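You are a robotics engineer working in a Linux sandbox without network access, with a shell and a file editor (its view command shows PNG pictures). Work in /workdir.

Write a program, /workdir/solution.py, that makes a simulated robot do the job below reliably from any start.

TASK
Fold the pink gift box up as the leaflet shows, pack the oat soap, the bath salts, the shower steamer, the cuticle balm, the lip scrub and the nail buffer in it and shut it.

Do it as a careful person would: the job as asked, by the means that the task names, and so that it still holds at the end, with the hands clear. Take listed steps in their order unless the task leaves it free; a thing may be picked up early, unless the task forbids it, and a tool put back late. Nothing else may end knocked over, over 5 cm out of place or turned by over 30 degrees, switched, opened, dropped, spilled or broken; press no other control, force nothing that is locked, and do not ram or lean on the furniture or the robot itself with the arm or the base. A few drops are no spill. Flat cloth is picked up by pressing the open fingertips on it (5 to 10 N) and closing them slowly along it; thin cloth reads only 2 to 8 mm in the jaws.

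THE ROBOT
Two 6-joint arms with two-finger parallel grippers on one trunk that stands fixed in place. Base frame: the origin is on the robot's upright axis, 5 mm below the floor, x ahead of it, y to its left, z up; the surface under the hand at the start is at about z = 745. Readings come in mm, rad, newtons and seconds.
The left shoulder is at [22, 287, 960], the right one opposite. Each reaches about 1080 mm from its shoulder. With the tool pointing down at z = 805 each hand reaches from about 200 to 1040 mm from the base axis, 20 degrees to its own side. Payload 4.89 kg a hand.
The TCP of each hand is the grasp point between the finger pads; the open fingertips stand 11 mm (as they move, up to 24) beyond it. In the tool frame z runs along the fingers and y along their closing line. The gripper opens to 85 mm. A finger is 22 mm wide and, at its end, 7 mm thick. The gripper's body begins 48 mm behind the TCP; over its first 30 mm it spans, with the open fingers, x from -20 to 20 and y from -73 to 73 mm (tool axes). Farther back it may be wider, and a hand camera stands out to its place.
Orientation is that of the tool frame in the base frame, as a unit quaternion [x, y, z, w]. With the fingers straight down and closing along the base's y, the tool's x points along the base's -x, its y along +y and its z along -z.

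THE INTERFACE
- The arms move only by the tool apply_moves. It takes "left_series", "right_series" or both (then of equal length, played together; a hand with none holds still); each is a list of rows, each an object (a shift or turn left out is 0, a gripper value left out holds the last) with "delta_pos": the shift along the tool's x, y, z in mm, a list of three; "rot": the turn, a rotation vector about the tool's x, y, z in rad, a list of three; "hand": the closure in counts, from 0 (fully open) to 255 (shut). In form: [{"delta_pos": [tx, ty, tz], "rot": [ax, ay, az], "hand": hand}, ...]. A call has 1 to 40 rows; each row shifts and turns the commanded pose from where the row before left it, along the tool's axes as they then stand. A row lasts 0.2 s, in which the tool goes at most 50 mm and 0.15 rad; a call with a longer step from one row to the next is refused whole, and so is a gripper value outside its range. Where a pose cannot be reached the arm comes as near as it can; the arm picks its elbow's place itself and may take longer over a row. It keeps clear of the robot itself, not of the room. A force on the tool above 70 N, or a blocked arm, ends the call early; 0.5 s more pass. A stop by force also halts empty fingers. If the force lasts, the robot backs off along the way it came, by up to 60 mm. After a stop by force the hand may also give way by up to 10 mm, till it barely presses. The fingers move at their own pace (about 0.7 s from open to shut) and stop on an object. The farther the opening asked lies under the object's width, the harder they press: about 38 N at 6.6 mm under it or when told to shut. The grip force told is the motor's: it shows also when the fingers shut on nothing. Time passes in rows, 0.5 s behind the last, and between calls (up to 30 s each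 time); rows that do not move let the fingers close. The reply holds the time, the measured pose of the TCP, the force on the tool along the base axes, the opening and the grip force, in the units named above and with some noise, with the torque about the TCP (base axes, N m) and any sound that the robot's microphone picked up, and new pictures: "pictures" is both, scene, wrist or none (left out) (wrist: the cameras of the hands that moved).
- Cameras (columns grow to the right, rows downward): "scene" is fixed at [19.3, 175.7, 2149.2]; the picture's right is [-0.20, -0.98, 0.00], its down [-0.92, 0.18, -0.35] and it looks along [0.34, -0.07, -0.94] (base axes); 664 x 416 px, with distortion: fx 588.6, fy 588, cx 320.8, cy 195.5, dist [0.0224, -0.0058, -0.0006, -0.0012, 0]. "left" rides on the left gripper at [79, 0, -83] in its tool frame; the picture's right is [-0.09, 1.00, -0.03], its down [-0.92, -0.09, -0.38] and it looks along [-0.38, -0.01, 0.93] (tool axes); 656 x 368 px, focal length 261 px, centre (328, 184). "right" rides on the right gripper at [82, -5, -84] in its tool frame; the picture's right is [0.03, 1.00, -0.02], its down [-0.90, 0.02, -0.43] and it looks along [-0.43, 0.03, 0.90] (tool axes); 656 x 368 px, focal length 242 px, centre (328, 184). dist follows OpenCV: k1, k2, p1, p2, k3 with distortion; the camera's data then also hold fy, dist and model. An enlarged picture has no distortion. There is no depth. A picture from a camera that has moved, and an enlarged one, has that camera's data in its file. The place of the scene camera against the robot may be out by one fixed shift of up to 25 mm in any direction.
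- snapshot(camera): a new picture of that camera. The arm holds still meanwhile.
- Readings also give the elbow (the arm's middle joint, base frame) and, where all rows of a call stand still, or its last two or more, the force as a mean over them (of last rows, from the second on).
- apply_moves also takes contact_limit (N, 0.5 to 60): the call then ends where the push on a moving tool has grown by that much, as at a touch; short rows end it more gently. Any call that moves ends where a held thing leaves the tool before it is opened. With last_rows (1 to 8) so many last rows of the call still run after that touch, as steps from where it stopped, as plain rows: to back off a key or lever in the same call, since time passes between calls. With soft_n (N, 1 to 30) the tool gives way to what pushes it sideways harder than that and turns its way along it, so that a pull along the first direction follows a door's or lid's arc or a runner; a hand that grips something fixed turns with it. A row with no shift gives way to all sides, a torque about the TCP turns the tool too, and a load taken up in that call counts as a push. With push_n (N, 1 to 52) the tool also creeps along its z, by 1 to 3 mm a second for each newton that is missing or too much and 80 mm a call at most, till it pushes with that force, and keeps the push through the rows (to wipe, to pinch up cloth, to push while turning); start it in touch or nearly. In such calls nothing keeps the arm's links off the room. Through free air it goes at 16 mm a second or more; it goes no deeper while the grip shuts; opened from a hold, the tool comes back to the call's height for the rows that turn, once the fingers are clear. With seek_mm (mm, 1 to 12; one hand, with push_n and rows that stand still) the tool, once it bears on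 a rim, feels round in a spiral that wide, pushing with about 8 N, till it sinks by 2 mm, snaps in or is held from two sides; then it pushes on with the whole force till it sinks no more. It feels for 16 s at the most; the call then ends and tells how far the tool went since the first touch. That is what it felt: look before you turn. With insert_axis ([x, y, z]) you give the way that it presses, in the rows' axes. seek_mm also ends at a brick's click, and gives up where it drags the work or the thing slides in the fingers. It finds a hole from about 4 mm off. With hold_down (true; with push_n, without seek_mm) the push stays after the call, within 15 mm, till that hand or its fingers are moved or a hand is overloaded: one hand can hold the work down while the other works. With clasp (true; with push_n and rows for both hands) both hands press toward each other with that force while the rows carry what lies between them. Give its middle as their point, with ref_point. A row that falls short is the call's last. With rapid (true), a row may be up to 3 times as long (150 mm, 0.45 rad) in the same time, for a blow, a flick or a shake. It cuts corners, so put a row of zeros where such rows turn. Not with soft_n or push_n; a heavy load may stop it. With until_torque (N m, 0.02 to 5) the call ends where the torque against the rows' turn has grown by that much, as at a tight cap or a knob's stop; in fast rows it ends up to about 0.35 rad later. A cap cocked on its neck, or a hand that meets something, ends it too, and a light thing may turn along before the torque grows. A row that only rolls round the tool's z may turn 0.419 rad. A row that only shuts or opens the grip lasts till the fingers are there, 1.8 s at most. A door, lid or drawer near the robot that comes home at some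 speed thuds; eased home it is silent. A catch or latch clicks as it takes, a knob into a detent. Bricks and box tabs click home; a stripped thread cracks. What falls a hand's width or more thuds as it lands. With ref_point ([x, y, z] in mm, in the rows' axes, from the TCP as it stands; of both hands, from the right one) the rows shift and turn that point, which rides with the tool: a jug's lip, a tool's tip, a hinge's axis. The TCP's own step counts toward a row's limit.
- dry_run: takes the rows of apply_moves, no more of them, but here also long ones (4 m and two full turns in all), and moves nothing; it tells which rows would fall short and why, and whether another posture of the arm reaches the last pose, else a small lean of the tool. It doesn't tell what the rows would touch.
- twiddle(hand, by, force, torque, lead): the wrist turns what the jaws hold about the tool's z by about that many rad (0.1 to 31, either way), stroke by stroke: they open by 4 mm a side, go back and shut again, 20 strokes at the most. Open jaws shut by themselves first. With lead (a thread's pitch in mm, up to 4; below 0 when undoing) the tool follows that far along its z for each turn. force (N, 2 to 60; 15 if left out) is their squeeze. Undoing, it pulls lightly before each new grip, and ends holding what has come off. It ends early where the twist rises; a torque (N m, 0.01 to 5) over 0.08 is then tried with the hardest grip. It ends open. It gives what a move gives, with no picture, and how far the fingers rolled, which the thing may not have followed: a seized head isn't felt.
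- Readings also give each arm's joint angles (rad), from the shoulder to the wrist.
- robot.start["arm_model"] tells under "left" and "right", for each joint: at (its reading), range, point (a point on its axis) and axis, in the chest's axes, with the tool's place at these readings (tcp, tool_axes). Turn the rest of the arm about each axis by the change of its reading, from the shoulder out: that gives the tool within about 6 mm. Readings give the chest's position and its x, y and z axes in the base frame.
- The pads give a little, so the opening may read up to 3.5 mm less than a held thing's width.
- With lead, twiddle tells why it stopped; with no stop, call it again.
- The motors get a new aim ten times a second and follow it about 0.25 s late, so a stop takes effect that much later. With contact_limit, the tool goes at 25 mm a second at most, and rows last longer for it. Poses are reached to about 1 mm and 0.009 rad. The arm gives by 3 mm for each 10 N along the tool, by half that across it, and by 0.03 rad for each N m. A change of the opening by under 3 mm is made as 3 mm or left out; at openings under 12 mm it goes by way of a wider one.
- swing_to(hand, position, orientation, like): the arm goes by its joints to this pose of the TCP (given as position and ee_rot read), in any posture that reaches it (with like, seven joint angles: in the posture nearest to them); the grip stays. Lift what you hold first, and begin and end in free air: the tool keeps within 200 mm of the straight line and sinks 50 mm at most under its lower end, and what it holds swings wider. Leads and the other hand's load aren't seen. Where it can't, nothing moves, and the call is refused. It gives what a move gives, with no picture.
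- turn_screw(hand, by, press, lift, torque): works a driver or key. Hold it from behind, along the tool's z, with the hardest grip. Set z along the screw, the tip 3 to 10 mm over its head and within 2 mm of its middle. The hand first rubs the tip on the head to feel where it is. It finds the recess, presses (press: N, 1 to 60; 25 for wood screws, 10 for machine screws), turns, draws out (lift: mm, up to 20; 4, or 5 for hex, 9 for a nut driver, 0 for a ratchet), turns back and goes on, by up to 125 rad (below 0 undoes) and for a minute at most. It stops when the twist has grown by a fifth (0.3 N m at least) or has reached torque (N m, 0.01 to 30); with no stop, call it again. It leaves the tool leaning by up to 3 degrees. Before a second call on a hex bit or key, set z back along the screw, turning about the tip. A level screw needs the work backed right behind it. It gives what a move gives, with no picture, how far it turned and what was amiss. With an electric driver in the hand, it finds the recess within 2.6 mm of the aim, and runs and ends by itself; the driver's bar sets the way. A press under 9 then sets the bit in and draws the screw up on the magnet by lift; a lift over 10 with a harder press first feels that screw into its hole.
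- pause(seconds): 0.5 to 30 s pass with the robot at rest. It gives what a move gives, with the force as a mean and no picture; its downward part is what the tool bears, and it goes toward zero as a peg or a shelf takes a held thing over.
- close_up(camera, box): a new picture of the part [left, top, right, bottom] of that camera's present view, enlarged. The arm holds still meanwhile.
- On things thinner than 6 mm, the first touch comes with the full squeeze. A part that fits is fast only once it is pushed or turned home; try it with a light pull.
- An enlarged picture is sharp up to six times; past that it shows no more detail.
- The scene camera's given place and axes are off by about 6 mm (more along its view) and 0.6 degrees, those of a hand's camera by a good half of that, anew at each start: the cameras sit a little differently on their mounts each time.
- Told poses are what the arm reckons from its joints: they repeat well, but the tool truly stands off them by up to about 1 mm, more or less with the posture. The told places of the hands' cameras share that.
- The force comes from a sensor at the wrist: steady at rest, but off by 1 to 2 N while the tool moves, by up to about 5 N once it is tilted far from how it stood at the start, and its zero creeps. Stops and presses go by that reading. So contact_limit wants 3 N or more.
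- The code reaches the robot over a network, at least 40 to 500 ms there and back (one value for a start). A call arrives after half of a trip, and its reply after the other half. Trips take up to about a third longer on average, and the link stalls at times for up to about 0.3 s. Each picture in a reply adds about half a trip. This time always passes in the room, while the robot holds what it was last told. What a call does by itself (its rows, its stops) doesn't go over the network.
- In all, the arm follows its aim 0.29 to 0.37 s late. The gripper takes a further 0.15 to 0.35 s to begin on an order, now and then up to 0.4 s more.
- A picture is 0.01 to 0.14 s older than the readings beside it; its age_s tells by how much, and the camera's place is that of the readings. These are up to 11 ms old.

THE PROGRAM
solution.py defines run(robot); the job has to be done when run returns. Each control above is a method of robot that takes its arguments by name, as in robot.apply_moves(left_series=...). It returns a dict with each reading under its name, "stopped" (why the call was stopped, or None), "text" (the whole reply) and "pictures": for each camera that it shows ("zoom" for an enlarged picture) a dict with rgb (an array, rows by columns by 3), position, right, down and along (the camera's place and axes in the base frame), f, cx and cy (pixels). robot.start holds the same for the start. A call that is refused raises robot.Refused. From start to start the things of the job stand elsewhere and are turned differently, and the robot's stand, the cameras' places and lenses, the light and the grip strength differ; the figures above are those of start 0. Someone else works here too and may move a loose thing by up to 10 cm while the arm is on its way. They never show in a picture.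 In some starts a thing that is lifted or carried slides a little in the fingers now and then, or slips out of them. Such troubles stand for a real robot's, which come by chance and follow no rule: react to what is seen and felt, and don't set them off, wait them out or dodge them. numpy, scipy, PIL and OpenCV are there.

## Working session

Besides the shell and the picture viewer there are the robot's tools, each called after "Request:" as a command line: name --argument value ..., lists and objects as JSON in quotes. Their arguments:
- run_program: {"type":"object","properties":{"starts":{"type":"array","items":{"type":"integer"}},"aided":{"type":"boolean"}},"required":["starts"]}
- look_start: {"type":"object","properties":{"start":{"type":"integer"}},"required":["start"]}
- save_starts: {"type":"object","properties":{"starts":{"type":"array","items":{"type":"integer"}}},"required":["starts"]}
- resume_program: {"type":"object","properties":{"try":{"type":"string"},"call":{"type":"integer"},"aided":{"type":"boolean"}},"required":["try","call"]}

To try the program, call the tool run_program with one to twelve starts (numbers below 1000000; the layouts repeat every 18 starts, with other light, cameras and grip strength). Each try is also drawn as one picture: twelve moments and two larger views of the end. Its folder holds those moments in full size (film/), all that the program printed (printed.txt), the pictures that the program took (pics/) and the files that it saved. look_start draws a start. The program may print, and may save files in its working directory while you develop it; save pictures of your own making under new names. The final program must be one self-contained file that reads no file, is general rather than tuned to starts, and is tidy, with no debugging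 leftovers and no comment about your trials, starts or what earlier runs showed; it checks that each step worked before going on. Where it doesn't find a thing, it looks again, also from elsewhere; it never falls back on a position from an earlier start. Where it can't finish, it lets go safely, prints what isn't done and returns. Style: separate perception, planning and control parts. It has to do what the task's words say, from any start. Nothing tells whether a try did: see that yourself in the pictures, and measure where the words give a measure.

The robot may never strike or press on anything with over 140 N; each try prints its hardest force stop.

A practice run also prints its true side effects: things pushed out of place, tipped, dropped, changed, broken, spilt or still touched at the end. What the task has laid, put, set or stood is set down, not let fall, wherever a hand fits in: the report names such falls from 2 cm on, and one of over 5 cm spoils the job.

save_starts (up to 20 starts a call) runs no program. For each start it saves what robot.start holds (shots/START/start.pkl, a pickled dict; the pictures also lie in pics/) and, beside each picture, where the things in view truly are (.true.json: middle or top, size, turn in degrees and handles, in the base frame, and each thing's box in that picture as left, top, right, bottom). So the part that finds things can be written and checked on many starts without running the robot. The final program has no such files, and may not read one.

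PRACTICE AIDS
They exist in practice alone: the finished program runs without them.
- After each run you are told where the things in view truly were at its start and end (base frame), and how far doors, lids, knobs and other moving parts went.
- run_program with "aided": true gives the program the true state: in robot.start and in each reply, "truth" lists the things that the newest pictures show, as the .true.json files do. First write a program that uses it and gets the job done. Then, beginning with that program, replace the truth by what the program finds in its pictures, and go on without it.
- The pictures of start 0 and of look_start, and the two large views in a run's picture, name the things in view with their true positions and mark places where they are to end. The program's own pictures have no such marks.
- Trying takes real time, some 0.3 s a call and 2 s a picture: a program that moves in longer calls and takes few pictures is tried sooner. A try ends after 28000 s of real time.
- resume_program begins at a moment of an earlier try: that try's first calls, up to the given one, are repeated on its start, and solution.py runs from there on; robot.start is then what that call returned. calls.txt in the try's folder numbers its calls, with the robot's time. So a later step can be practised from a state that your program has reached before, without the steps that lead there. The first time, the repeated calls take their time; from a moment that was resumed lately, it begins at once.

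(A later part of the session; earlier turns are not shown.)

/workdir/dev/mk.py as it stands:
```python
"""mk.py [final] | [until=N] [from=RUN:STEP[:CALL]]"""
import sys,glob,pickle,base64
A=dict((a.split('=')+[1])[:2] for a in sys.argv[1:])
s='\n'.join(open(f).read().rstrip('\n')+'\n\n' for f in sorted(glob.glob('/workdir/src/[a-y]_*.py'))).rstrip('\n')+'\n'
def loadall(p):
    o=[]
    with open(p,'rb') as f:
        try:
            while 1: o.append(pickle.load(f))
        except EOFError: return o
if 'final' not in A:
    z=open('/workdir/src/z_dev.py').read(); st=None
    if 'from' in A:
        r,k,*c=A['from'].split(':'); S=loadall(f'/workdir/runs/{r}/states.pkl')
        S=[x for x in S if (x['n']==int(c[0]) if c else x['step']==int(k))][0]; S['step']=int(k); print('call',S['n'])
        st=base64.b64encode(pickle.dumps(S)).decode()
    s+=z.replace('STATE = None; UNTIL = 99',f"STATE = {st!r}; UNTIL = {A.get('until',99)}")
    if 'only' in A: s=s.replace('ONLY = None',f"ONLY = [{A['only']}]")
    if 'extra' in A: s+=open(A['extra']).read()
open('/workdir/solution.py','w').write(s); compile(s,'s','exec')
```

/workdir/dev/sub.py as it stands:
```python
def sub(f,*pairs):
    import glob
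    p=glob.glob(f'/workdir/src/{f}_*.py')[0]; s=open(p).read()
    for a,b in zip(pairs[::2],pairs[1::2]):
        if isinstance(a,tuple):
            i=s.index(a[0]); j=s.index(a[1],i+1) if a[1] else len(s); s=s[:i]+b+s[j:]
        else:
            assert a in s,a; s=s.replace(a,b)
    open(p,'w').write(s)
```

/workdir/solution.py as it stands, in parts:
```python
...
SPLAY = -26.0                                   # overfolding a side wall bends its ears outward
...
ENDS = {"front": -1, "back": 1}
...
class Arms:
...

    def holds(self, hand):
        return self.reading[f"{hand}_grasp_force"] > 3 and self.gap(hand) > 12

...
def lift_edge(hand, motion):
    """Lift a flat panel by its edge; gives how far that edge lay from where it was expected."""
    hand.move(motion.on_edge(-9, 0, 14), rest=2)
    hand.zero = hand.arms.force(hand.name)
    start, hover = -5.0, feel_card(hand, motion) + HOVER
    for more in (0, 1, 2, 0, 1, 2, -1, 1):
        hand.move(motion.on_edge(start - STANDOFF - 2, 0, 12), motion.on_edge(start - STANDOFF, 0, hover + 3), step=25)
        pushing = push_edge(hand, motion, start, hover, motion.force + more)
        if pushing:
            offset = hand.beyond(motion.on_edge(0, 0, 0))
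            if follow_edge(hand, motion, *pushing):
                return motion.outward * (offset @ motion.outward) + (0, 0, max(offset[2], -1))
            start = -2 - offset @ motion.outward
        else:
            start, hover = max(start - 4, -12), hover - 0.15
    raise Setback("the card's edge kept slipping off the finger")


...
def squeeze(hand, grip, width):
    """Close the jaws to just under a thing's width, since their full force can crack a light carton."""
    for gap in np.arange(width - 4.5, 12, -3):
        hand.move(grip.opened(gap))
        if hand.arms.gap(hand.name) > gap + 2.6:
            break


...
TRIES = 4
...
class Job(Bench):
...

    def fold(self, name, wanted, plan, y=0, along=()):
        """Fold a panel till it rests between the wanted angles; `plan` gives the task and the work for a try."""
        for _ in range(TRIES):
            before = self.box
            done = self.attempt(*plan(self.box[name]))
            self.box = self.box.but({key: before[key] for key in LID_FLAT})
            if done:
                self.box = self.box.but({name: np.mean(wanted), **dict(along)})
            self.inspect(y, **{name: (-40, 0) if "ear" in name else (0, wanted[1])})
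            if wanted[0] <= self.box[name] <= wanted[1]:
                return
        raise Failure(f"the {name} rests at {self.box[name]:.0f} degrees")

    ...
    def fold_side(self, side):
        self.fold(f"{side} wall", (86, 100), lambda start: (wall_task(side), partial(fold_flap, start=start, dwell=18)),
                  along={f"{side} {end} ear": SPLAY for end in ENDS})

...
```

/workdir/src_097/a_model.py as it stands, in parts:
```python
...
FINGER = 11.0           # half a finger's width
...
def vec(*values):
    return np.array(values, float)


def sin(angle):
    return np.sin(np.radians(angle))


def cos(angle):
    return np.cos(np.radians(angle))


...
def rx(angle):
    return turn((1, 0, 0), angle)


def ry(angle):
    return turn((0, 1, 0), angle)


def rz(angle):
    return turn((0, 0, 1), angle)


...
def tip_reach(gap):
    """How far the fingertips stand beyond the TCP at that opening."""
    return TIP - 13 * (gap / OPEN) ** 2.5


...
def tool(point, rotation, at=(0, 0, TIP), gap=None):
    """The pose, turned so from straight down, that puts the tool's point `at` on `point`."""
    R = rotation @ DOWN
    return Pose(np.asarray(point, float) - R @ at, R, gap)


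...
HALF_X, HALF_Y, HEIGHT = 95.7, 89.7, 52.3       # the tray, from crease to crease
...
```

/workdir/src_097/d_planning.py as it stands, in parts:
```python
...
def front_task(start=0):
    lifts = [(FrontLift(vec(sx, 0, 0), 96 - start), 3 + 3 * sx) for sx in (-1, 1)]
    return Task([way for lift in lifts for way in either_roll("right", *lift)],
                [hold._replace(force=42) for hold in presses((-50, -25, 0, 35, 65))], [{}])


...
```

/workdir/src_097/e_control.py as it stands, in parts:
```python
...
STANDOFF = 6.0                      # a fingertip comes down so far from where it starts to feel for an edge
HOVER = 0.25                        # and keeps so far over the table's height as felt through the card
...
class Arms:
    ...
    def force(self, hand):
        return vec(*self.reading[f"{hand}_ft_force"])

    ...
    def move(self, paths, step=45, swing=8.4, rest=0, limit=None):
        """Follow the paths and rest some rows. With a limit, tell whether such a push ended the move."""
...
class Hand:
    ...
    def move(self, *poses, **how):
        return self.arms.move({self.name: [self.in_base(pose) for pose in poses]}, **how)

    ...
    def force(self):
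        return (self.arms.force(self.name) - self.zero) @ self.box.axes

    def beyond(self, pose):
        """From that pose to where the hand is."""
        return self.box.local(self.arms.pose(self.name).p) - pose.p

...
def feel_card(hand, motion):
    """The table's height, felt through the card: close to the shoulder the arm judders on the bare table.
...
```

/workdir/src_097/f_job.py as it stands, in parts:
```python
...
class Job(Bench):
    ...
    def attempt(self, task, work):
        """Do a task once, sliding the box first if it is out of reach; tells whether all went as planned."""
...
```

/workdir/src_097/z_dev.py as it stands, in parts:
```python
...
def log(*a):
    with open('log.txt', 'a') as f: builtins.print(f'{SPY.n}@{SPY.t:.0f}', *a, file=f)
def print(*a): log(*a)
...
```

View /tmp/a.png

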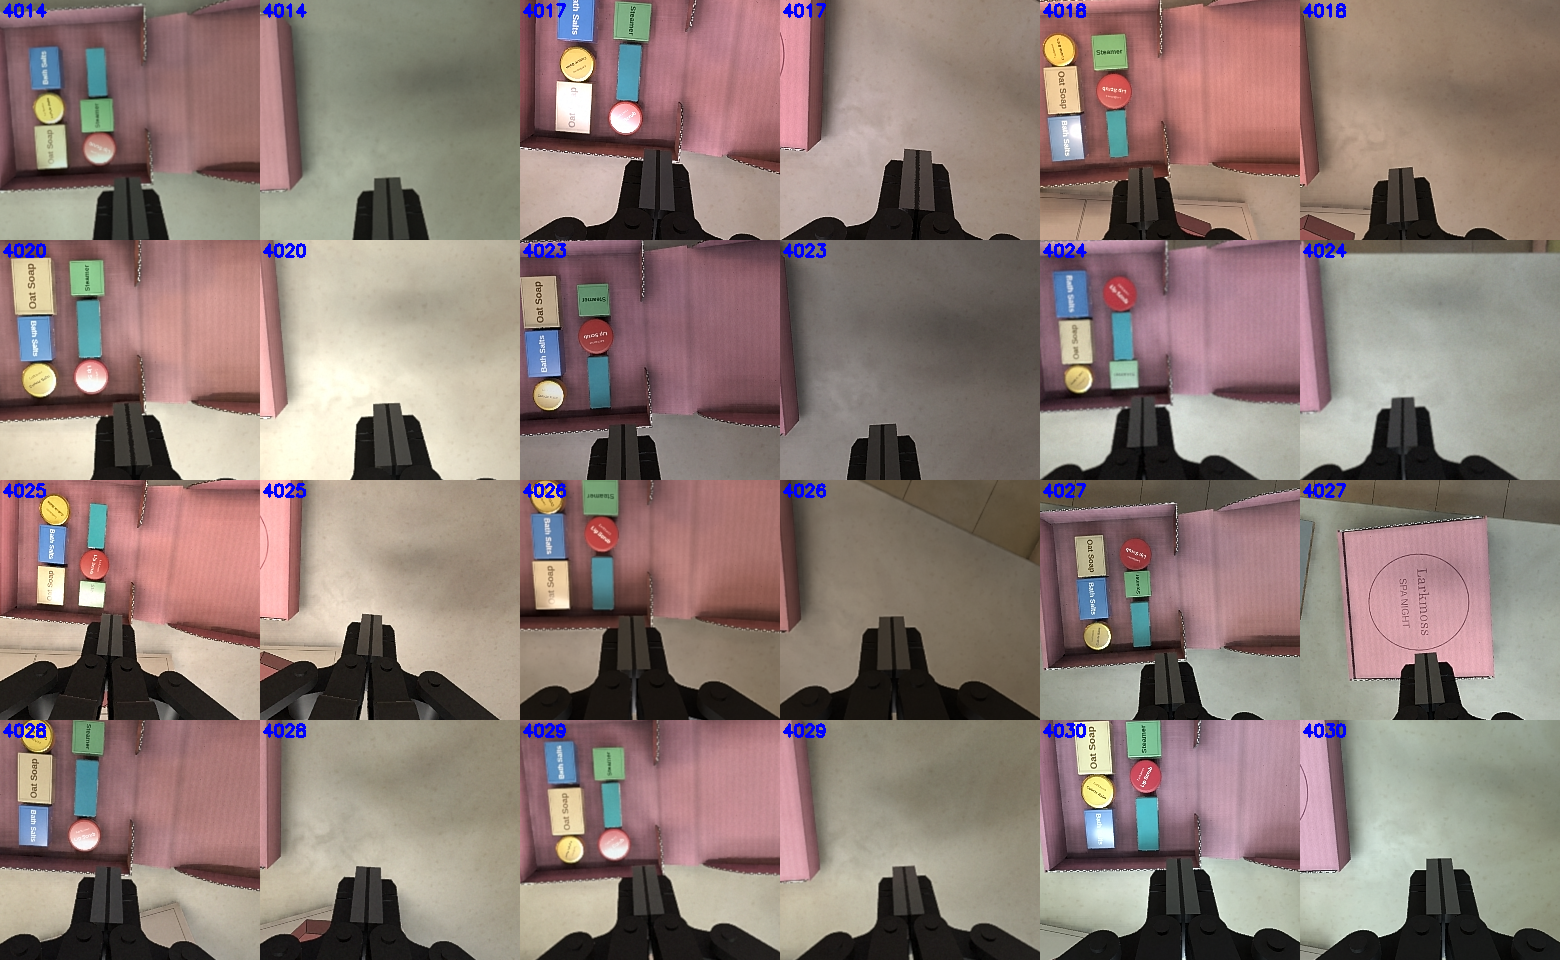

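```bash
cd /workdir; awk '$1>=248 && $1<=330' runs/097_start4024/trace.txt | sed -E 's/ +/ /g; s/ g [0-9.]+$//; s/\[ /[/g; s/ \]/]/g; s/ O .*//' | cut -c1-80 | paste - - | column -t -s$'\t'; sed -n '/^class FrontLift/,/^class Fork/p' src/c_motions.py;  sed -n '/^def front_task/,/^def /p' src/d_planning.py
```

```text
class FrontLift(NamedTuple):
    """The side of one finger lifts the front panels a little by friction on their side edge. The other
    finger, which is farther from the crease and so has the edge higher on its side, lifts them on."""
    outward: np.ndarray
    end: float
    force, dwell = 7.5, 6

    @property
    def enough(self):
        return self.end - 20

    @property
    def stages(self):
        return [a for a in (0, 6, 8, 14, 22, 36, 56, 76) if a < self.end] + [self.end]

    def on_edge(self, push, angle, z):
        sx, gap = self.outward[0], 20
        roll, yaw = np.interp(angle, (6, 8), (-1, 0)), np.interp(angle, (6, 8, 22, 36), (4, -4, -4, 3))
        back, lower = np.interp(angle, (6, 7), (2.1, 0)), np.interp(angle, (0, 7), (0, 3.7))
        point = (sx * (92 - push + back), -HALF_Y - 95 * cos(angle), 96 * sin(angle) + z - lower)
        return tool(point, rz(yaw * sx) @ rx(roll) @ ry(-1.2 * sx), (sx * FINGER, -13.5, tip_reach(gap)), gap)

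    def poses(self):
        return [self.on_edge(-9, 0, 80)] + [self.on_edge(-12, a, 0) for a in (0, self.end / 2, self.end)]


class Fork(NamedTuple):
def front_task(start=0):
    lifts = [(FrontLift(vec(sx, 0, 0), 96 - start), 3 + 3 * sx) for sx in (-1, 1)]
    return Task([way for lift in lifts for way in either_roll("right", *lift)],
                [hold._replace(force=42) for hold in presses((-50, -25, 0, 35, 65))], [{}])


def pinch_task(sides, ys):bash: column: command not found
```

```bash
cd /workdir; awk '$1>=248 && $1<=312' runs/097_start4024/trace.txt | sed -E 's/ +/ /g; s/ g [0-9.]+$//; s/\[ /[/g; s/ \]/]/g; s/ O .*//; s/ r / /; s/ -184.7//' | cut -c1-80 | paste - -
```

```text
248 [-113.1 -170.5 13.6] off [-0.2 -0.1 -0.4] F [0.6 0.3 -0.7]	249 [-68.1 -170.5 4.1] off [-0.5 0.2 -1.] F [-0.3 -0. 1.6]
250 [-68.1 -170.5 0.1] off [-0.4 -0.1 1.6] F [-1.4 0.3 3.9]	251 [-68.1 -170.5 13.1] off [-0.3 0.1 -0.5] F [-0.4 -0.1 -0.3]
252 [-115.1 -170.5 3.5] off [-0.7 -0. -0.] F [-0.1 -0.1 1.1]	253 [-111.1 -170.5 1.9] off [-0.8 -0.1 -0.3] F [-1.1 0.3 0.3]
254 [-109.1 -170.5 1.1] off [-0.5 -0.1 -0.3] F [-0.9 0.2 0.7]	255 [-107.1 -170.5 0.9] off [-0.3 0.2 -0.1] F [-1.1 0.3 0.5]
256 [-105.1 -170.5 0.6] off [-0.6 -0.3 -0.2] F [-0.5 0.1 0.2]	257 [-103.1 -170.5 0.7] off [-1.2 -0. -0.5] F [-2.4 0. 1.8]
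258 [-101.4 -170.5 1.1] off [0.3 0.3 0.6] F [-0.8 -0. 2.3]	259 [-99.4 -170.5 1.8] off [-0.1 0.2 -0.] F [-1.6 -0. 2.3]
260 [-97.5 -170.5 2.4] off [-0.4 -0. -0.1] F [-1.3 -0.2 1.1]	261 [-95.5 -170.5 1.1] off [-0.8 0.1 0.6] F [-1.8 0.2 3.2]
262 [-119.1 -170.5 3.3] off [-0.1 0.2 -0.9] F [-0.8 0.3 1.8]	263 [-115.1 -170.5 1.7] off [-0.7 0.2 0.] F [-0.9 -0. 1.2]
264 [-113.1 -170.5 0.7] off [0. -0.5 -0.7] F [-0.4 0. 0.9]	265 [-111.1 -170.5 0.9] off [-0.8 0.2 -0.4] F [-0.3 0.5 0.6]
266 [-109.1 -170.5 0.8] off [-0.3 0.6 -0.4] F [-0.5 0. 0.]	267 [-107.1 -170.5 0.7] off [-0.8 0.1 -0.7] F [-0.2 -0. 0.4]
268 [-105.1 -170.5 0.9] off [-1. 0.1 -0.4] F [-0.5 0. 0.8]	269 [-103.1 -170.5 0.8] off [-1.1 -0.1 -0.4] F [-4.5 1. 1.2]
270 [-101.8 -170.5 0.7] off [-0.9 -0.2 0.9] F [-2.5 -0.3 3.8]	271 [-99.8 -170.5 1.9] off [-0.2 0.1 -0.1] F [-0.4 -0.3 0.6]
272 [-97.8 -170.5 0.8] off [-0.8 0.3 0.8] F [-2.8 -0.1 3.9]	273 [-95.9 -170.5 2.] off [-0.1 0.1 -0.2] F [-1.5 0.5 2.]
274 [-122.1 -170.5 3.2] off [-0.2 0. -0.1] F [-0.4 0.2 1.5]	275 [-118.1 -170.5 1.6] off [-0.6 -0.2 -0.5] F [-0.7 0.1 0.9]
276 [-116.1 -170.5 1.] off [0.1 0.3 -0.1] F [-0.2 0.4 0.5]	277 [-114.1 -170.5 0.4] off [-0.5 0. -0.] F [-0.7 0.2 0.6]
278 [-112.1 -170.5 0.3] off [-0.9 -0.2 -0.3] F [-0.4 0.6 1.]	279 [-110.1 -170.5 0.4] off [-0.6 0. -0.6] F [-1.1 -0.3 1.1]
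280 [-108.1 -170.5 0.6] off [-0.2 0.3 -0.4] F [-1.1 0.1 0.8]	281 [-106.1 -170.5 0.6] off [-0.5 0. 0.] F [-1. 0.2 0.9]
282 [-104.1 -170.5 0.3] off [-0.3 -0.1 0.] F [-2. 0.1 1.8]	283 [-102.1 -170.5 0.7] off [-1.9 -0. -0.4] F [-4.3 0.3 1.9]
284 [-100.4 -170.5 1.2] off [-0.5 0.5 0.6] F [-1.9 0.3 3.]	285 [-98.4 -170.5 2.1] off [-0.4 0.2 -0.3] F [-1.3 -0.1 1.7]
286 [-96.4 -170.5 2.5] off [-0.2 -0.1 -0.8] F [-0.9 0.2 1.8]	287 [-94.4 -170.5 3.] off [-0.2 -0.3 -0.4] F [0.3 0.3 0.8]
288 [-122.1 -170.5 3.] off [-0.6 -0.7 -0.4] F [-0.1 0.5 1.4]	289 [-118.1 -170.5 1.4] off [-0.6 0. 0.1] F [-0.9 0.2 -0.2]
290 [-116.1 -170.5 0.4] off [-0.1 0.2 0.3] F [-1.1 0. 0.5]	291 [-114.1 -170.5 -0.1] off [-0.5 -0.1 -0.] F [-1.1 0.2 1.]
292 [-112.1 -170.5 0.] off [-0.2 0.1 0.] F [-0.9 0.1 0.9]	293 [-110.1 -170.5 0.] off [0. -0.2 -0.2] F [-0.6 -0.4 0.7]
294 [-108.1 -170.5 0.1] off [-0.4 -0.3 -0.1] F [-0.9 0.5 1.1]	295 [-106.1 -170.5 0.1] off [-0.4 0. -0.2] F [-0.6 0.6 0.]
296 [-104.1 -170.5 0.2] off [-0.4 0.3 -0.1] F [-1.1 0.2 1.8]	297 [-102.1 -170.5 0.7] off [-2. 0.3 -0.5] F [-4.5 0.2 3.3]
298 [-101.1 -170.5 1.7] off [-0.2 -0.2 0.2] F [-2.6 0.4 2.6]	299 [-99.5 -170.5 2.4] off [-0.4 -0.6 -0.4] F [-0.5 0.6 0.3]
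300 [-97.5 -170.5 1.] off [-1.2 -0. 0.8] F [-2.2 -0.5 3.9]	301 [-95.7 -170.5 2.2] off [-0.3 -0.2 -0.5] F [-1. 0.8 2.4]
302 [-122.1 -170.5 2.9] off [-0.3 0. -0.6] F [-0.4 0.8 0.8]	303 [-118.1 -170.5 1.3] off [-0.5 0.1 -0.2] F [-0.8 -0.2 1.1]
304 [-116.1 -170.5 0.5] off [-0.1 0.4 -0.2] F [-0.4 -0.5 0.3]	305 [-114.1 -170.5 0.2] off [-0.6 -0.1 -0.8] F [-0.2 -0.6 0.2]
306 [-112.1 -170.5 0.5] off [-0.5 -0.1 -0.5] F [-0.4 -0.2 0.4]	307 [-110.1 -170.5 0.4] off [-0.2 -0.1 -0.2] F [-0. 0.1 0.9]
308 [-108.1 -170.5 0.2] off [-0.6 -0.4 -0.5] F [-0.5 0.3 1.3]	309 [-106.1 -170.5 0.3] off [-0. -0.3 -0.6] F [-0.8 0.1 0.8]
310 [-104.1 -170.5 0.4] off [-0.5 -0.4 -0.2] F [-0.4 0.6 0.6]	311 [-102.1 -170.5 0.1] off [-1.5 0.1 0.2] F [-4.4 -1.1 1.8]
312 [-100.8 -170.5 0.6] off [-2.4 -0.2 -0.3] F [-6.3 0.4 1.8]	
```

```bash
cd /workdir; cat dev/x_front.py | head -40; cat dev/mkx.py; python3 - <<'E'
import glob,re
for r in sorted(glob.glob('/workdir/runs/097_*')):
    o=[];cur=None
    L=open(r+'/log.txt').read().split('\n')
    for l in L:
        m=re.match(r'(\d+)@\d+ (Flap|FrontLift) ',l)
        if m: cur=[m[2][:2],int(m[1]),0]
        if cur and '  lift ' in l:
            cur[2]+=1
            if 'True' in l: o.append(f"{cur[0]}{int(l.split('@')[0])-cur[1]}/{cur[2]}"); cur=None
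        if cur and 'setback' in l: o.append(f"{cur[0]}X/{cur[2]}"); cur=None
    print(r[-4:],*o)
E
```

```text
def fronts(j):
    def work(hand, m):
        for i in range(3):
            try: lift_edge(hand, Short(m.outward, 23))
            except Setback as s: log('setback', s)
        lift_edge(hand, m)
    j.attempt(front_task(0), work); j.inspect(0, **{"front wall": (0, 55)})
class Short(FrontLift):
    dwell = 0.5; enough = 23
"""mkx.py bodyfile RUN:STATECALL:RESUMECALL:FUNC ... -> solution.py that picks the case by the robot's time"""
import sys,pickle,base64,subprocess
exec(open('/workdir/dev/ld.py').read())
C={}
for a in sys.argv[2:]:
    r,sc,rc,f=a.split(':'); S=[x for x in loadall(f'/workdir/runs/{r}/states.pkl') if x['n']==int(sc)][0]
    t=[l for l in open(f'/workdir/runs/{r}/calls.txt') if l.split()[0]==rc][0]; print(t[:80].strip())
    C[float(re.findall(r'\d+\.\d+',t)[0])]=(S,f,int(rc))
x=open(sys.argv[1]).read()+f'''
CASES = pickle.loads(base64.b64decode({base64.b64encode(pickle.dumps(C)).decode()!r}))
def steps(j):
    global JOB; JOB = j
    s, f, SPY.n = CASES[min(CASES, key=lambda t: abs(t - SPY.start['time']))]
    j.box, j.mounts, j.room, j.things, j.arms.clicks = Box(s['box']), s['mounts'], Room(*s['room']), {{k: Thing(*t) for k, t in s['things'].items()}}, s['clicks']
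    return [(f, partial(globals()[f], j))]
Job.steps = steps
'''
open('/tmp/x.py','w').write(x); subprocess.run(['python3','/workdir/dev/mk.py','extra=/tmp/x.py'])
4014 Fl28/1 Fl28/1 Fr85/5 Fl27/1 Fl28/1 Fl28/1
4017 Fl28/1 Fl28/1 Fr29/1 Fl28/1 Fl29/1 Fl28/1
4018 Fl26/1 Fl26/1 Fr37/2 Fl28/1 Fl28/1 Fl35/2
4020 Fl27/1 Fl27/1 Fr91/4 Fl28/1 Fl28/1 Fl28/1
4023 Fl28/1 Fl27/1 Fr69/3 Fl29/1 Fl28/1 Fl37/2
4024 Fl28/1 Fl28/1 FrX/5 FrX/2 Fr59/2 Fl29/1 Fl28/1 Fl30/1
4025 Fl28/1 Fl27/1 Fr28/1 Fl29/1 Fl28/1 Fl29/1
4026 Fl27/1 Fl28/1 Fr36/2 Fl28/1 Fl40/2 Fl28/1
4027 Fl29/1 Fl27/1 Fr59/1 Fl28/1 Fl30/1 Fl27/1
4028 Fl27/1 Fl25/1 Fr29/1 Fl29/1 Fl27/1 Fl29/1
4029 Fl26/1 Fl28/1 FrX/5 Fr44/3 Fl28/1 Fl28/1 Fl28/1
4030 Fl26/1 Fl37/2 Fr61/2 Fl29/1 Fl28/1 Fl29/1
```

```bash
cd /workdir; cat > dev/x_front2.py <<'E'
class Var(FrontLift):
    dwell = 0.5; enough = 22; a = 6; merged = True; speed = 2.4; force = 7.5
    @property
    def stages(self): return [0, self.a + 2, 14, 22] if self.merged else [0, self.a, self.a + 2, 14, 22]
    def on_edge(self, push, angle, z):
        sx, gap, a = self.outward[0], 20, self.a
        roll, yaw = np.interp(angle, (a, a + 2), (-1, 0)), np.interp(angle, (a, a + 2, 22, 36), (4, -4, -4, 3))
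        back, lower = np.interp(angle, (a, a + 1), (2.1, 0)), np.interp(angle, (0, 7), (0, 3.7))
        point = (sx * (92 - push + back), -HALF_Y - 95 * cos(angle), 96 * sin(angle) + z - lower)
        return tool(point, rz(yaw * sx) @ rx(roll) @ ry(-1.2 * sx), (sx * FINGER, -13.5, tip_reach(gap)), gap)
def follow2(hand, motion, push, z):
    for start, end in zip(motion.stages, motion.stages[1:]):
        outward = motion.outward
        more = np.clip((motion.force - hand.force() @ outward) / 4, -1.5, 1.5) if start else 0
        shares = np.linspace(0, 1, 2 + max(1, int((end - start) / 6)))[1:]
        if motion.merged and start == 0: shares = vec(motion.a, motion.a + 1, end) / end
        hand.move(*[motion.on_edge(push + more * s, start + (end - start) * s, z) for s in shares], step=motion.speed + start / 20)
        push += more
        carried = np.linalg.norm(hand.force()) > 2.5 and hand.force() @ outward > 1.5
        if not carried: break
    hand.move(motion.on_edge(push - 15, end, z))
    return '+' if carried else str(end)
def push2(hand, motion, push, hover, force, slack):
    z, touches, down, farthest = hover + 1.4, 0, 0, max(10, push + 12)
    hand.move(motion.on_edge(push - STANDOFF, 0, z), motion.on_edge(push - 2, 0, z), step=2)
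    while push < farthest:
        excess = hand.beyond(motion.on_edge(push, 0, hover))[2]
        z += 0.35 * (down - 0.5) if down > 1.5 else -0.7 * excess
        hand.move(motion.on_edge(push, 0, z), step=2.4)
        ahead, down = hand.force() @ motion.outward, hand.force()[2] - slack
        touches = touches + 1 if ahead > 4 > down else 0
        if touches > 4 or (touches and ahead > force - 1.2): break
        push += np.clip((force - ahead) / 3, 0.7, 2)
    return (push, z) if touches else None
VARS = dict(A=dict(merged=False), B={}, C=dict(a=4), D=dict(speed=4))
def fronts(j):
    def work(hand, m):
        hand.move(m.on_edge(-9, 0, 14), rest=2); hand.zero = hand.arms.force(hand.name)
        start, hover = -5.0, feel_card(hand, m) + HOVER
        R = {k: [] for k in VARS}
        for i in range(10):
            for k, v in VARS.items():
                motion = type('V', (Var,), v)(m.outward, 22)
                hand.move(motion.on_edge(start - STANDOFF - 2, 0, 12), motion.on_edge(start - STANDOFF, 0, hover + 3), step=25)
                p = push2(hand, motion, start, hover, motion.force, 0.8 * (i % 2))
                if p:
                    off = hand.beyond(motion.on_edge(0, 0, 0)); R[k].append(follow2(hand, motion, *p)); start = -2 - off @ motion.outward
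                else: R[k].append('m'); start = max(start - 4, -12); hover -= 0.1
        for k in R: log('RESULT', k, *R[k])
    j.attempt(front_task(0), work)
E
for s in 4024 4029 4014; do grep -m1 FrontLift runs/097_start$s/log.txt; done
```

```text
142@331 FrontLift right m20 hold[  0. -31.] to90/35 cam180
130@310 FrontLift right m20 hold[ -5. -55.] to45/20 cam135
131@305 FrontLift right m20 hold[  0. -31.] to90/35 cam180
```

```bash
cd /workdir; python3 dev/mkx.py dev/x_front2.py 097_start4024:142:142:fronts 097_start4029:130:130:fronts 097_start4014:131:131:fronts
```

```text
142 331.5 s snapshot
130 309.8 s snapshot
131 305.0 s snapshot
```

Request:
resume_program --try "097_start4024" --call 142

```text
start 4024: the program ran to its end; ended at 839 s after 408 calls; force stops 0; side effects: none; picture: runs/098_start4024/film.png
truly, at the start (base frame, mm): pink gift box middle [707.0, 206.0, 748.0], turned -8.0 degrees; oat soap middle [740.0, -108.0, 765.0], turned 16.0 degrees; pink gift box inside top [708.0, 207.0, 749.0], turned -8.0 degrees; bath salts middle [755.0, -176.0, 766.0], turned -102.0 degrees; shower steamer middle [828.0, -149.0, 765.0], turned -88.0 degrees; cuticle balm middle [812.0, -98.0, 763.0], turned -102.0 degrees; lip scrub middle [919.0, -69.0, 764.0], turned 43.0 degrees; nail buffer middle [892.0, -165.0, 764.0], turned -146.0 degrees; pink gift box back wall middle [722.0, 320.0, 748.0], turned to -0.0 degrees (shut 90.0, open 0.0); pink gift box left side middle [586.0, 222.0, 748.0], turned to -0.0 degrees (shut 90.0, open 0.0); pink gift box left back ear middle [602.0, 336.0, 748.0], turned to 0.0 degrees (shut 90.0, open 0.0); pink gift box front wall middle [692.0, 91.0, 748.0], turned to -0.0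 degrees (shut 90.0, open 0.0); pink gift box right side middle [828.0, 190.0, 748.0], turned to 0.0 degrees (shut 90.0, open 0.0); pink gift box left front ear middle [571.0, 106.0, 748.0], turned to -0.0 degrees (shut 90.0, open 0.0); pink gift box right back ear middle [843.0, 304.0, 748.0], turned to 0.0 degrees (shut 90.0, open 0.0); pink gift box wall top middle [688.0, 63.0, 748.0], turned to -0.0 degrees (shut 90.0, open 0.0)
truly, at the end (base frame, mm): pink gift box middle [688.0, 204.0, 748.0], turned -5.0 degrees; oat soap middle [740.0, -108.0, 765.0], turned 16.0 degrees; pink gift box inside top [688.0, 205.0, 749.0], turned -5.0 degrees; bath salts middle [755.0, -176.0, 766.0], turned -102.0 degrees; shower steamer middle [828.0, -149.0, 765.0], turned -88.0 degrees; cuticle balm middle [812.0, -98.0, 763.0], turned -102.0 degrees; lip scrub middle [919.0, -69.0, 764.0], turned 43.0 degrees; nail buffer middle [892.0, -165.0, 764.0], turned -146.0 degrees; pink gift box left lid wing middle [597.0, 445.0, 748.0], turned to 0.0 degrees (shut 90.0, open 0.0); pink gift box left back ear middle [589.0, 326.0, 773.0], turned to -26.4 degrees (shut 90.0, open 0.0)
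truly, parts that move: pink gift box back wall turns from 90 (shut) to 0 (open) degrees: -0 at the start, -0 to -0 on the way, -0 at the end; pink gift box left side turns from 90 (shut) to 0 (open) degrees: -0 at the start, -0 to 154.9 on the way, 86 at the end; pink gift box left back ear turns from 90 (shut) to 0 (open) degrees: 0 at the start, -50.2 to 0 on the way, -26.4 at the end; pink gift box front wall turns from 90 (shut) to 0 (open) degrees: -0 at the start, -0 to 40.1 on the way, 18.2 at the end; pink gift box right side turns from 90 (shut) to 0 (open) degrees: 0 at the start, 0 to 153 on the way, 84.8 at the end; pink gift box left front ear turns from 90 (shut) to 0 (open) degrees: -0 at the start, -50.2 to 153.9 on the way, 88.9 at the end; pink gift box right back ear turns from 90 (shut) to 0 (open) degrees: 0 at the start, -42.3 to 0 on the way, -21.3 at the end; pink gift box wall top turns from 90 (shut) to 0 (open) degrees: -0 at the start, -1.4 to 4.7 on the way, 1.1 at the end
[]
```

Request:
resume_program --try "097_start4029" --call 130

```text
start 4029: the program ran to its end; ended at 791 s after 390 calls; force stops 0; side effects: none; picture: runs/099_start4029/film.png
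truly, at the start (base frame, mm): pink gift box middle [415.0, 150.0, 747.0], turned 15.0 degrees; oat soap middle [365.0, -131.0, 763.0], turned 30.0 degrees; pink gift box inside top [415.0, 151.0, 748.0], turned 15.0 degrees; bath salts middle [387.0, -205.0, 766.0], turned 146.0 degrees; shower steamer middle [450.0, -133.0, 764.0], turned 176.0 degrees; cuticle balm middle [464.0, -191.0, 762.0], turned -80.0 degrees; lip scrub middle [532.0, -134.0, 764.0], turned 115.0 degrees; nail buffer middle [561.0, -228.0, 763.0], turned 122.0 degrees; coral towel middle [666.0, -418.0, 768.0], its own corners [[619.0, -307.0, 752.0], [587.0, -417.0, 753.0], [575.0, -538.0, 754.0], [651.0, -324.0, 789.0]], 29% lying open; gift box leaflet middle [777.0, 62.0, 879.0], turned -101.0 degrees; pink gift box right side middle [533.0, 182.0, 747.0], turned to 0.0 degrees (shut 90.0, open 0.0); pink gift box right front ear middle [563.0, 69.0, 747.0], turned to -0.0 degrees (shut 90.0, open 0.0); pink gift box right back ear middle [502.0, 293.0, 747.0], turned to 0.0 degrees (shut 90.0, open 0.0); pink gift box front wall middle [446.0, 38.0, 747.0], turned to -0.0 degrees (shut 90.0, open 0.0); pink gift box wall top middle [453.0, 11.0, 747.0], turned to -0.0 degrees (shut 90.0, open 0.0); pink gift box back wall middle [385.0, 261.0, 747.0], turned to -0.0 degrees (shut 90.0, open 0.0)
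truly, at the end (base frame, mm): pink gift box middle [413.0, 149.0, 747.0], turned 17.0 degrees; oat soap middle [365.0, -131.0, 763.0], turned 30.0 degrees; pink gift box inside top [413.0, 150.0, 748.0], turned 17.0 degrees; bath salts middle [387.0, -205.0, 766.0], turned 146.0 degrees; shower steamer middle [450.0, -133.0, 764.0], turned 176.0 degrees; cuticle balm middle [464.0, -191.0, 762.0], turned -80.0 degrees; lip scrub middle [532.0, -134.0, 764.0], turned 115.0 degrees; nail buffer middle [561.0, -228.0, 763.0], turned 122.0 degrees; gift board middle [463.0, -174.0, 749.0], turned -93.0 degrees; coral towel middle [666.0, -418.0, 768.0], its own corners [[619.0, -307.0, 752.0], [587.0, -417.0, 753.0], [575.0, -538.0, 754.0], [651.0, -324.0, 789.0]], 29% lying open; pink gift box right lid wing middle [453.0, 403.0, 748.0], turned to 0.0 degrees (shut 90.0, open 0.0); pink gift box inner wall middle [462.0, -12.0, 773.0], turned to 1.2 degrees (shut 90.0, open 0.0); pink gift box right back ear middle [484.0, 288.0, 773.0], turned to -24.2 degrees (shut 90.0, open 0.0)
truly, parts that move: pink gift box right side turns from 90 (shut) to 0 (open) degrees: 0 at the start, 0 to 154.1 on the way, 87 at the end; pink gift box right front ear turns from 90 (shut) to 0 (open) degrees: -0 at the start, -46.9 to 152.5 on the way, 89 at the end; pink gift box right back ear turns from 90 (shut) to 0 (open) degrees: 0 at the start, -46.8 to 0 on the way, -24.2 at the end; pink gift box front wall turns from 90 (shut) to 0 (open) degrees: -0 at the start, -0.2 to 38.7 on the way, 17.3 at the end; pink gift box wall top turns from 90 (shut) to 0 (open) degrees: -0 at the start, -1.4 to 5.1 on the way, 1.1 at the end; pink gift box back wall turns from 90 (shut) to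 0 (open) degrees: -0 at the start, -0 to 0.1 on the way, 0 at the end; pink gift box right lid wing turns from 90 (shut) to 0 (open) degrees: 0 at the start, 0 to 0 on the way, 0 at the end; pink gift box left side turns from 90 (shut) to 0 (open) degrees: 0 at the start, 0 to 154.4 on the way, 86.9 at the end
[]
```

```bash
cd /workdir; grep -E "RESULT|setback|Error" runs/09[89]_*/log.txt
```

```text
runs/098_start4024/log.txt:546@829 RESULT A 6 + + + + + + + + +
runs/098_start4024/log.txt:546@829 RESULT B m + + + + + + + 8 +
runs/098_start4024/log.txt:546@829 RESULT C 6 6 + + + + + + + +
runs/098_start4024/log.txt:546@829 RESULT D + + + + 8 8 + + 8 +
runs/099_start4029/log.txt:516@781 RESULT A m 6 6 + + + 8 + 8 +
runs/099_start4029/log.txt:516@781 RESULT B m m 8 + + + 8 + + +
runs/099_start4029/log.txt:516@781 RESULT C 6 + + 6 + + + + 6 +
runs/099_start4029/log.txt:516@781 RESULT D 8 m + + + + 8 + + +
```

```bash
cd /workdir; cat > /tmp/e.py <<'E'
exec(open('dev/sub.py').read())
sub('e','(0, 1, 2, 0, 1, 2, -1, 1)','(0, 1, -1, 0, 2, -1, 1, 0)',
'            start = -2 - offset @ motion.outward\n','            start, hover = -2 - offset @ motion.outward, hover - 0.1\n',
'hover - 0.15','hover - 0.25',
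'''    def holds(self, hand):
        return self.reading[f"{hand}_grasp_force"] > 3 and''','''    def holds(self, hand, force=3):
        return self.reading[f"{hand}_grasp_force"] > force and''',
'if hand.arms.gap(hand.name) > gap + 2.6:','if hand.arms.holds(hand.name, 9) and hand.arms.gap(hand.name) > gap + 2.4:')
sub('f','def fold(self, name, wanted, plan, y=0, along=()):','def fold(self, name, wanted, plan, y=0, along=(), tries=2 * TRIES):',
'''a try."""
        for _ in range(TRIES):''','''a try."""
        for _ in range(tries):''',
'along={f"{side} {end} ear": SPLAY for end in ENDS})','along={f"{side} {end} ear": SPLAY for end in ENDS}, tries=TRIES)')
E
python3 /tmp/e.py; python3 dev/mk.py final; awk 'length>120' solution.py; cp solution.py final_100.py; cp -r src src_100; python3 -c "print(5004%18)"
```

```text
0
```

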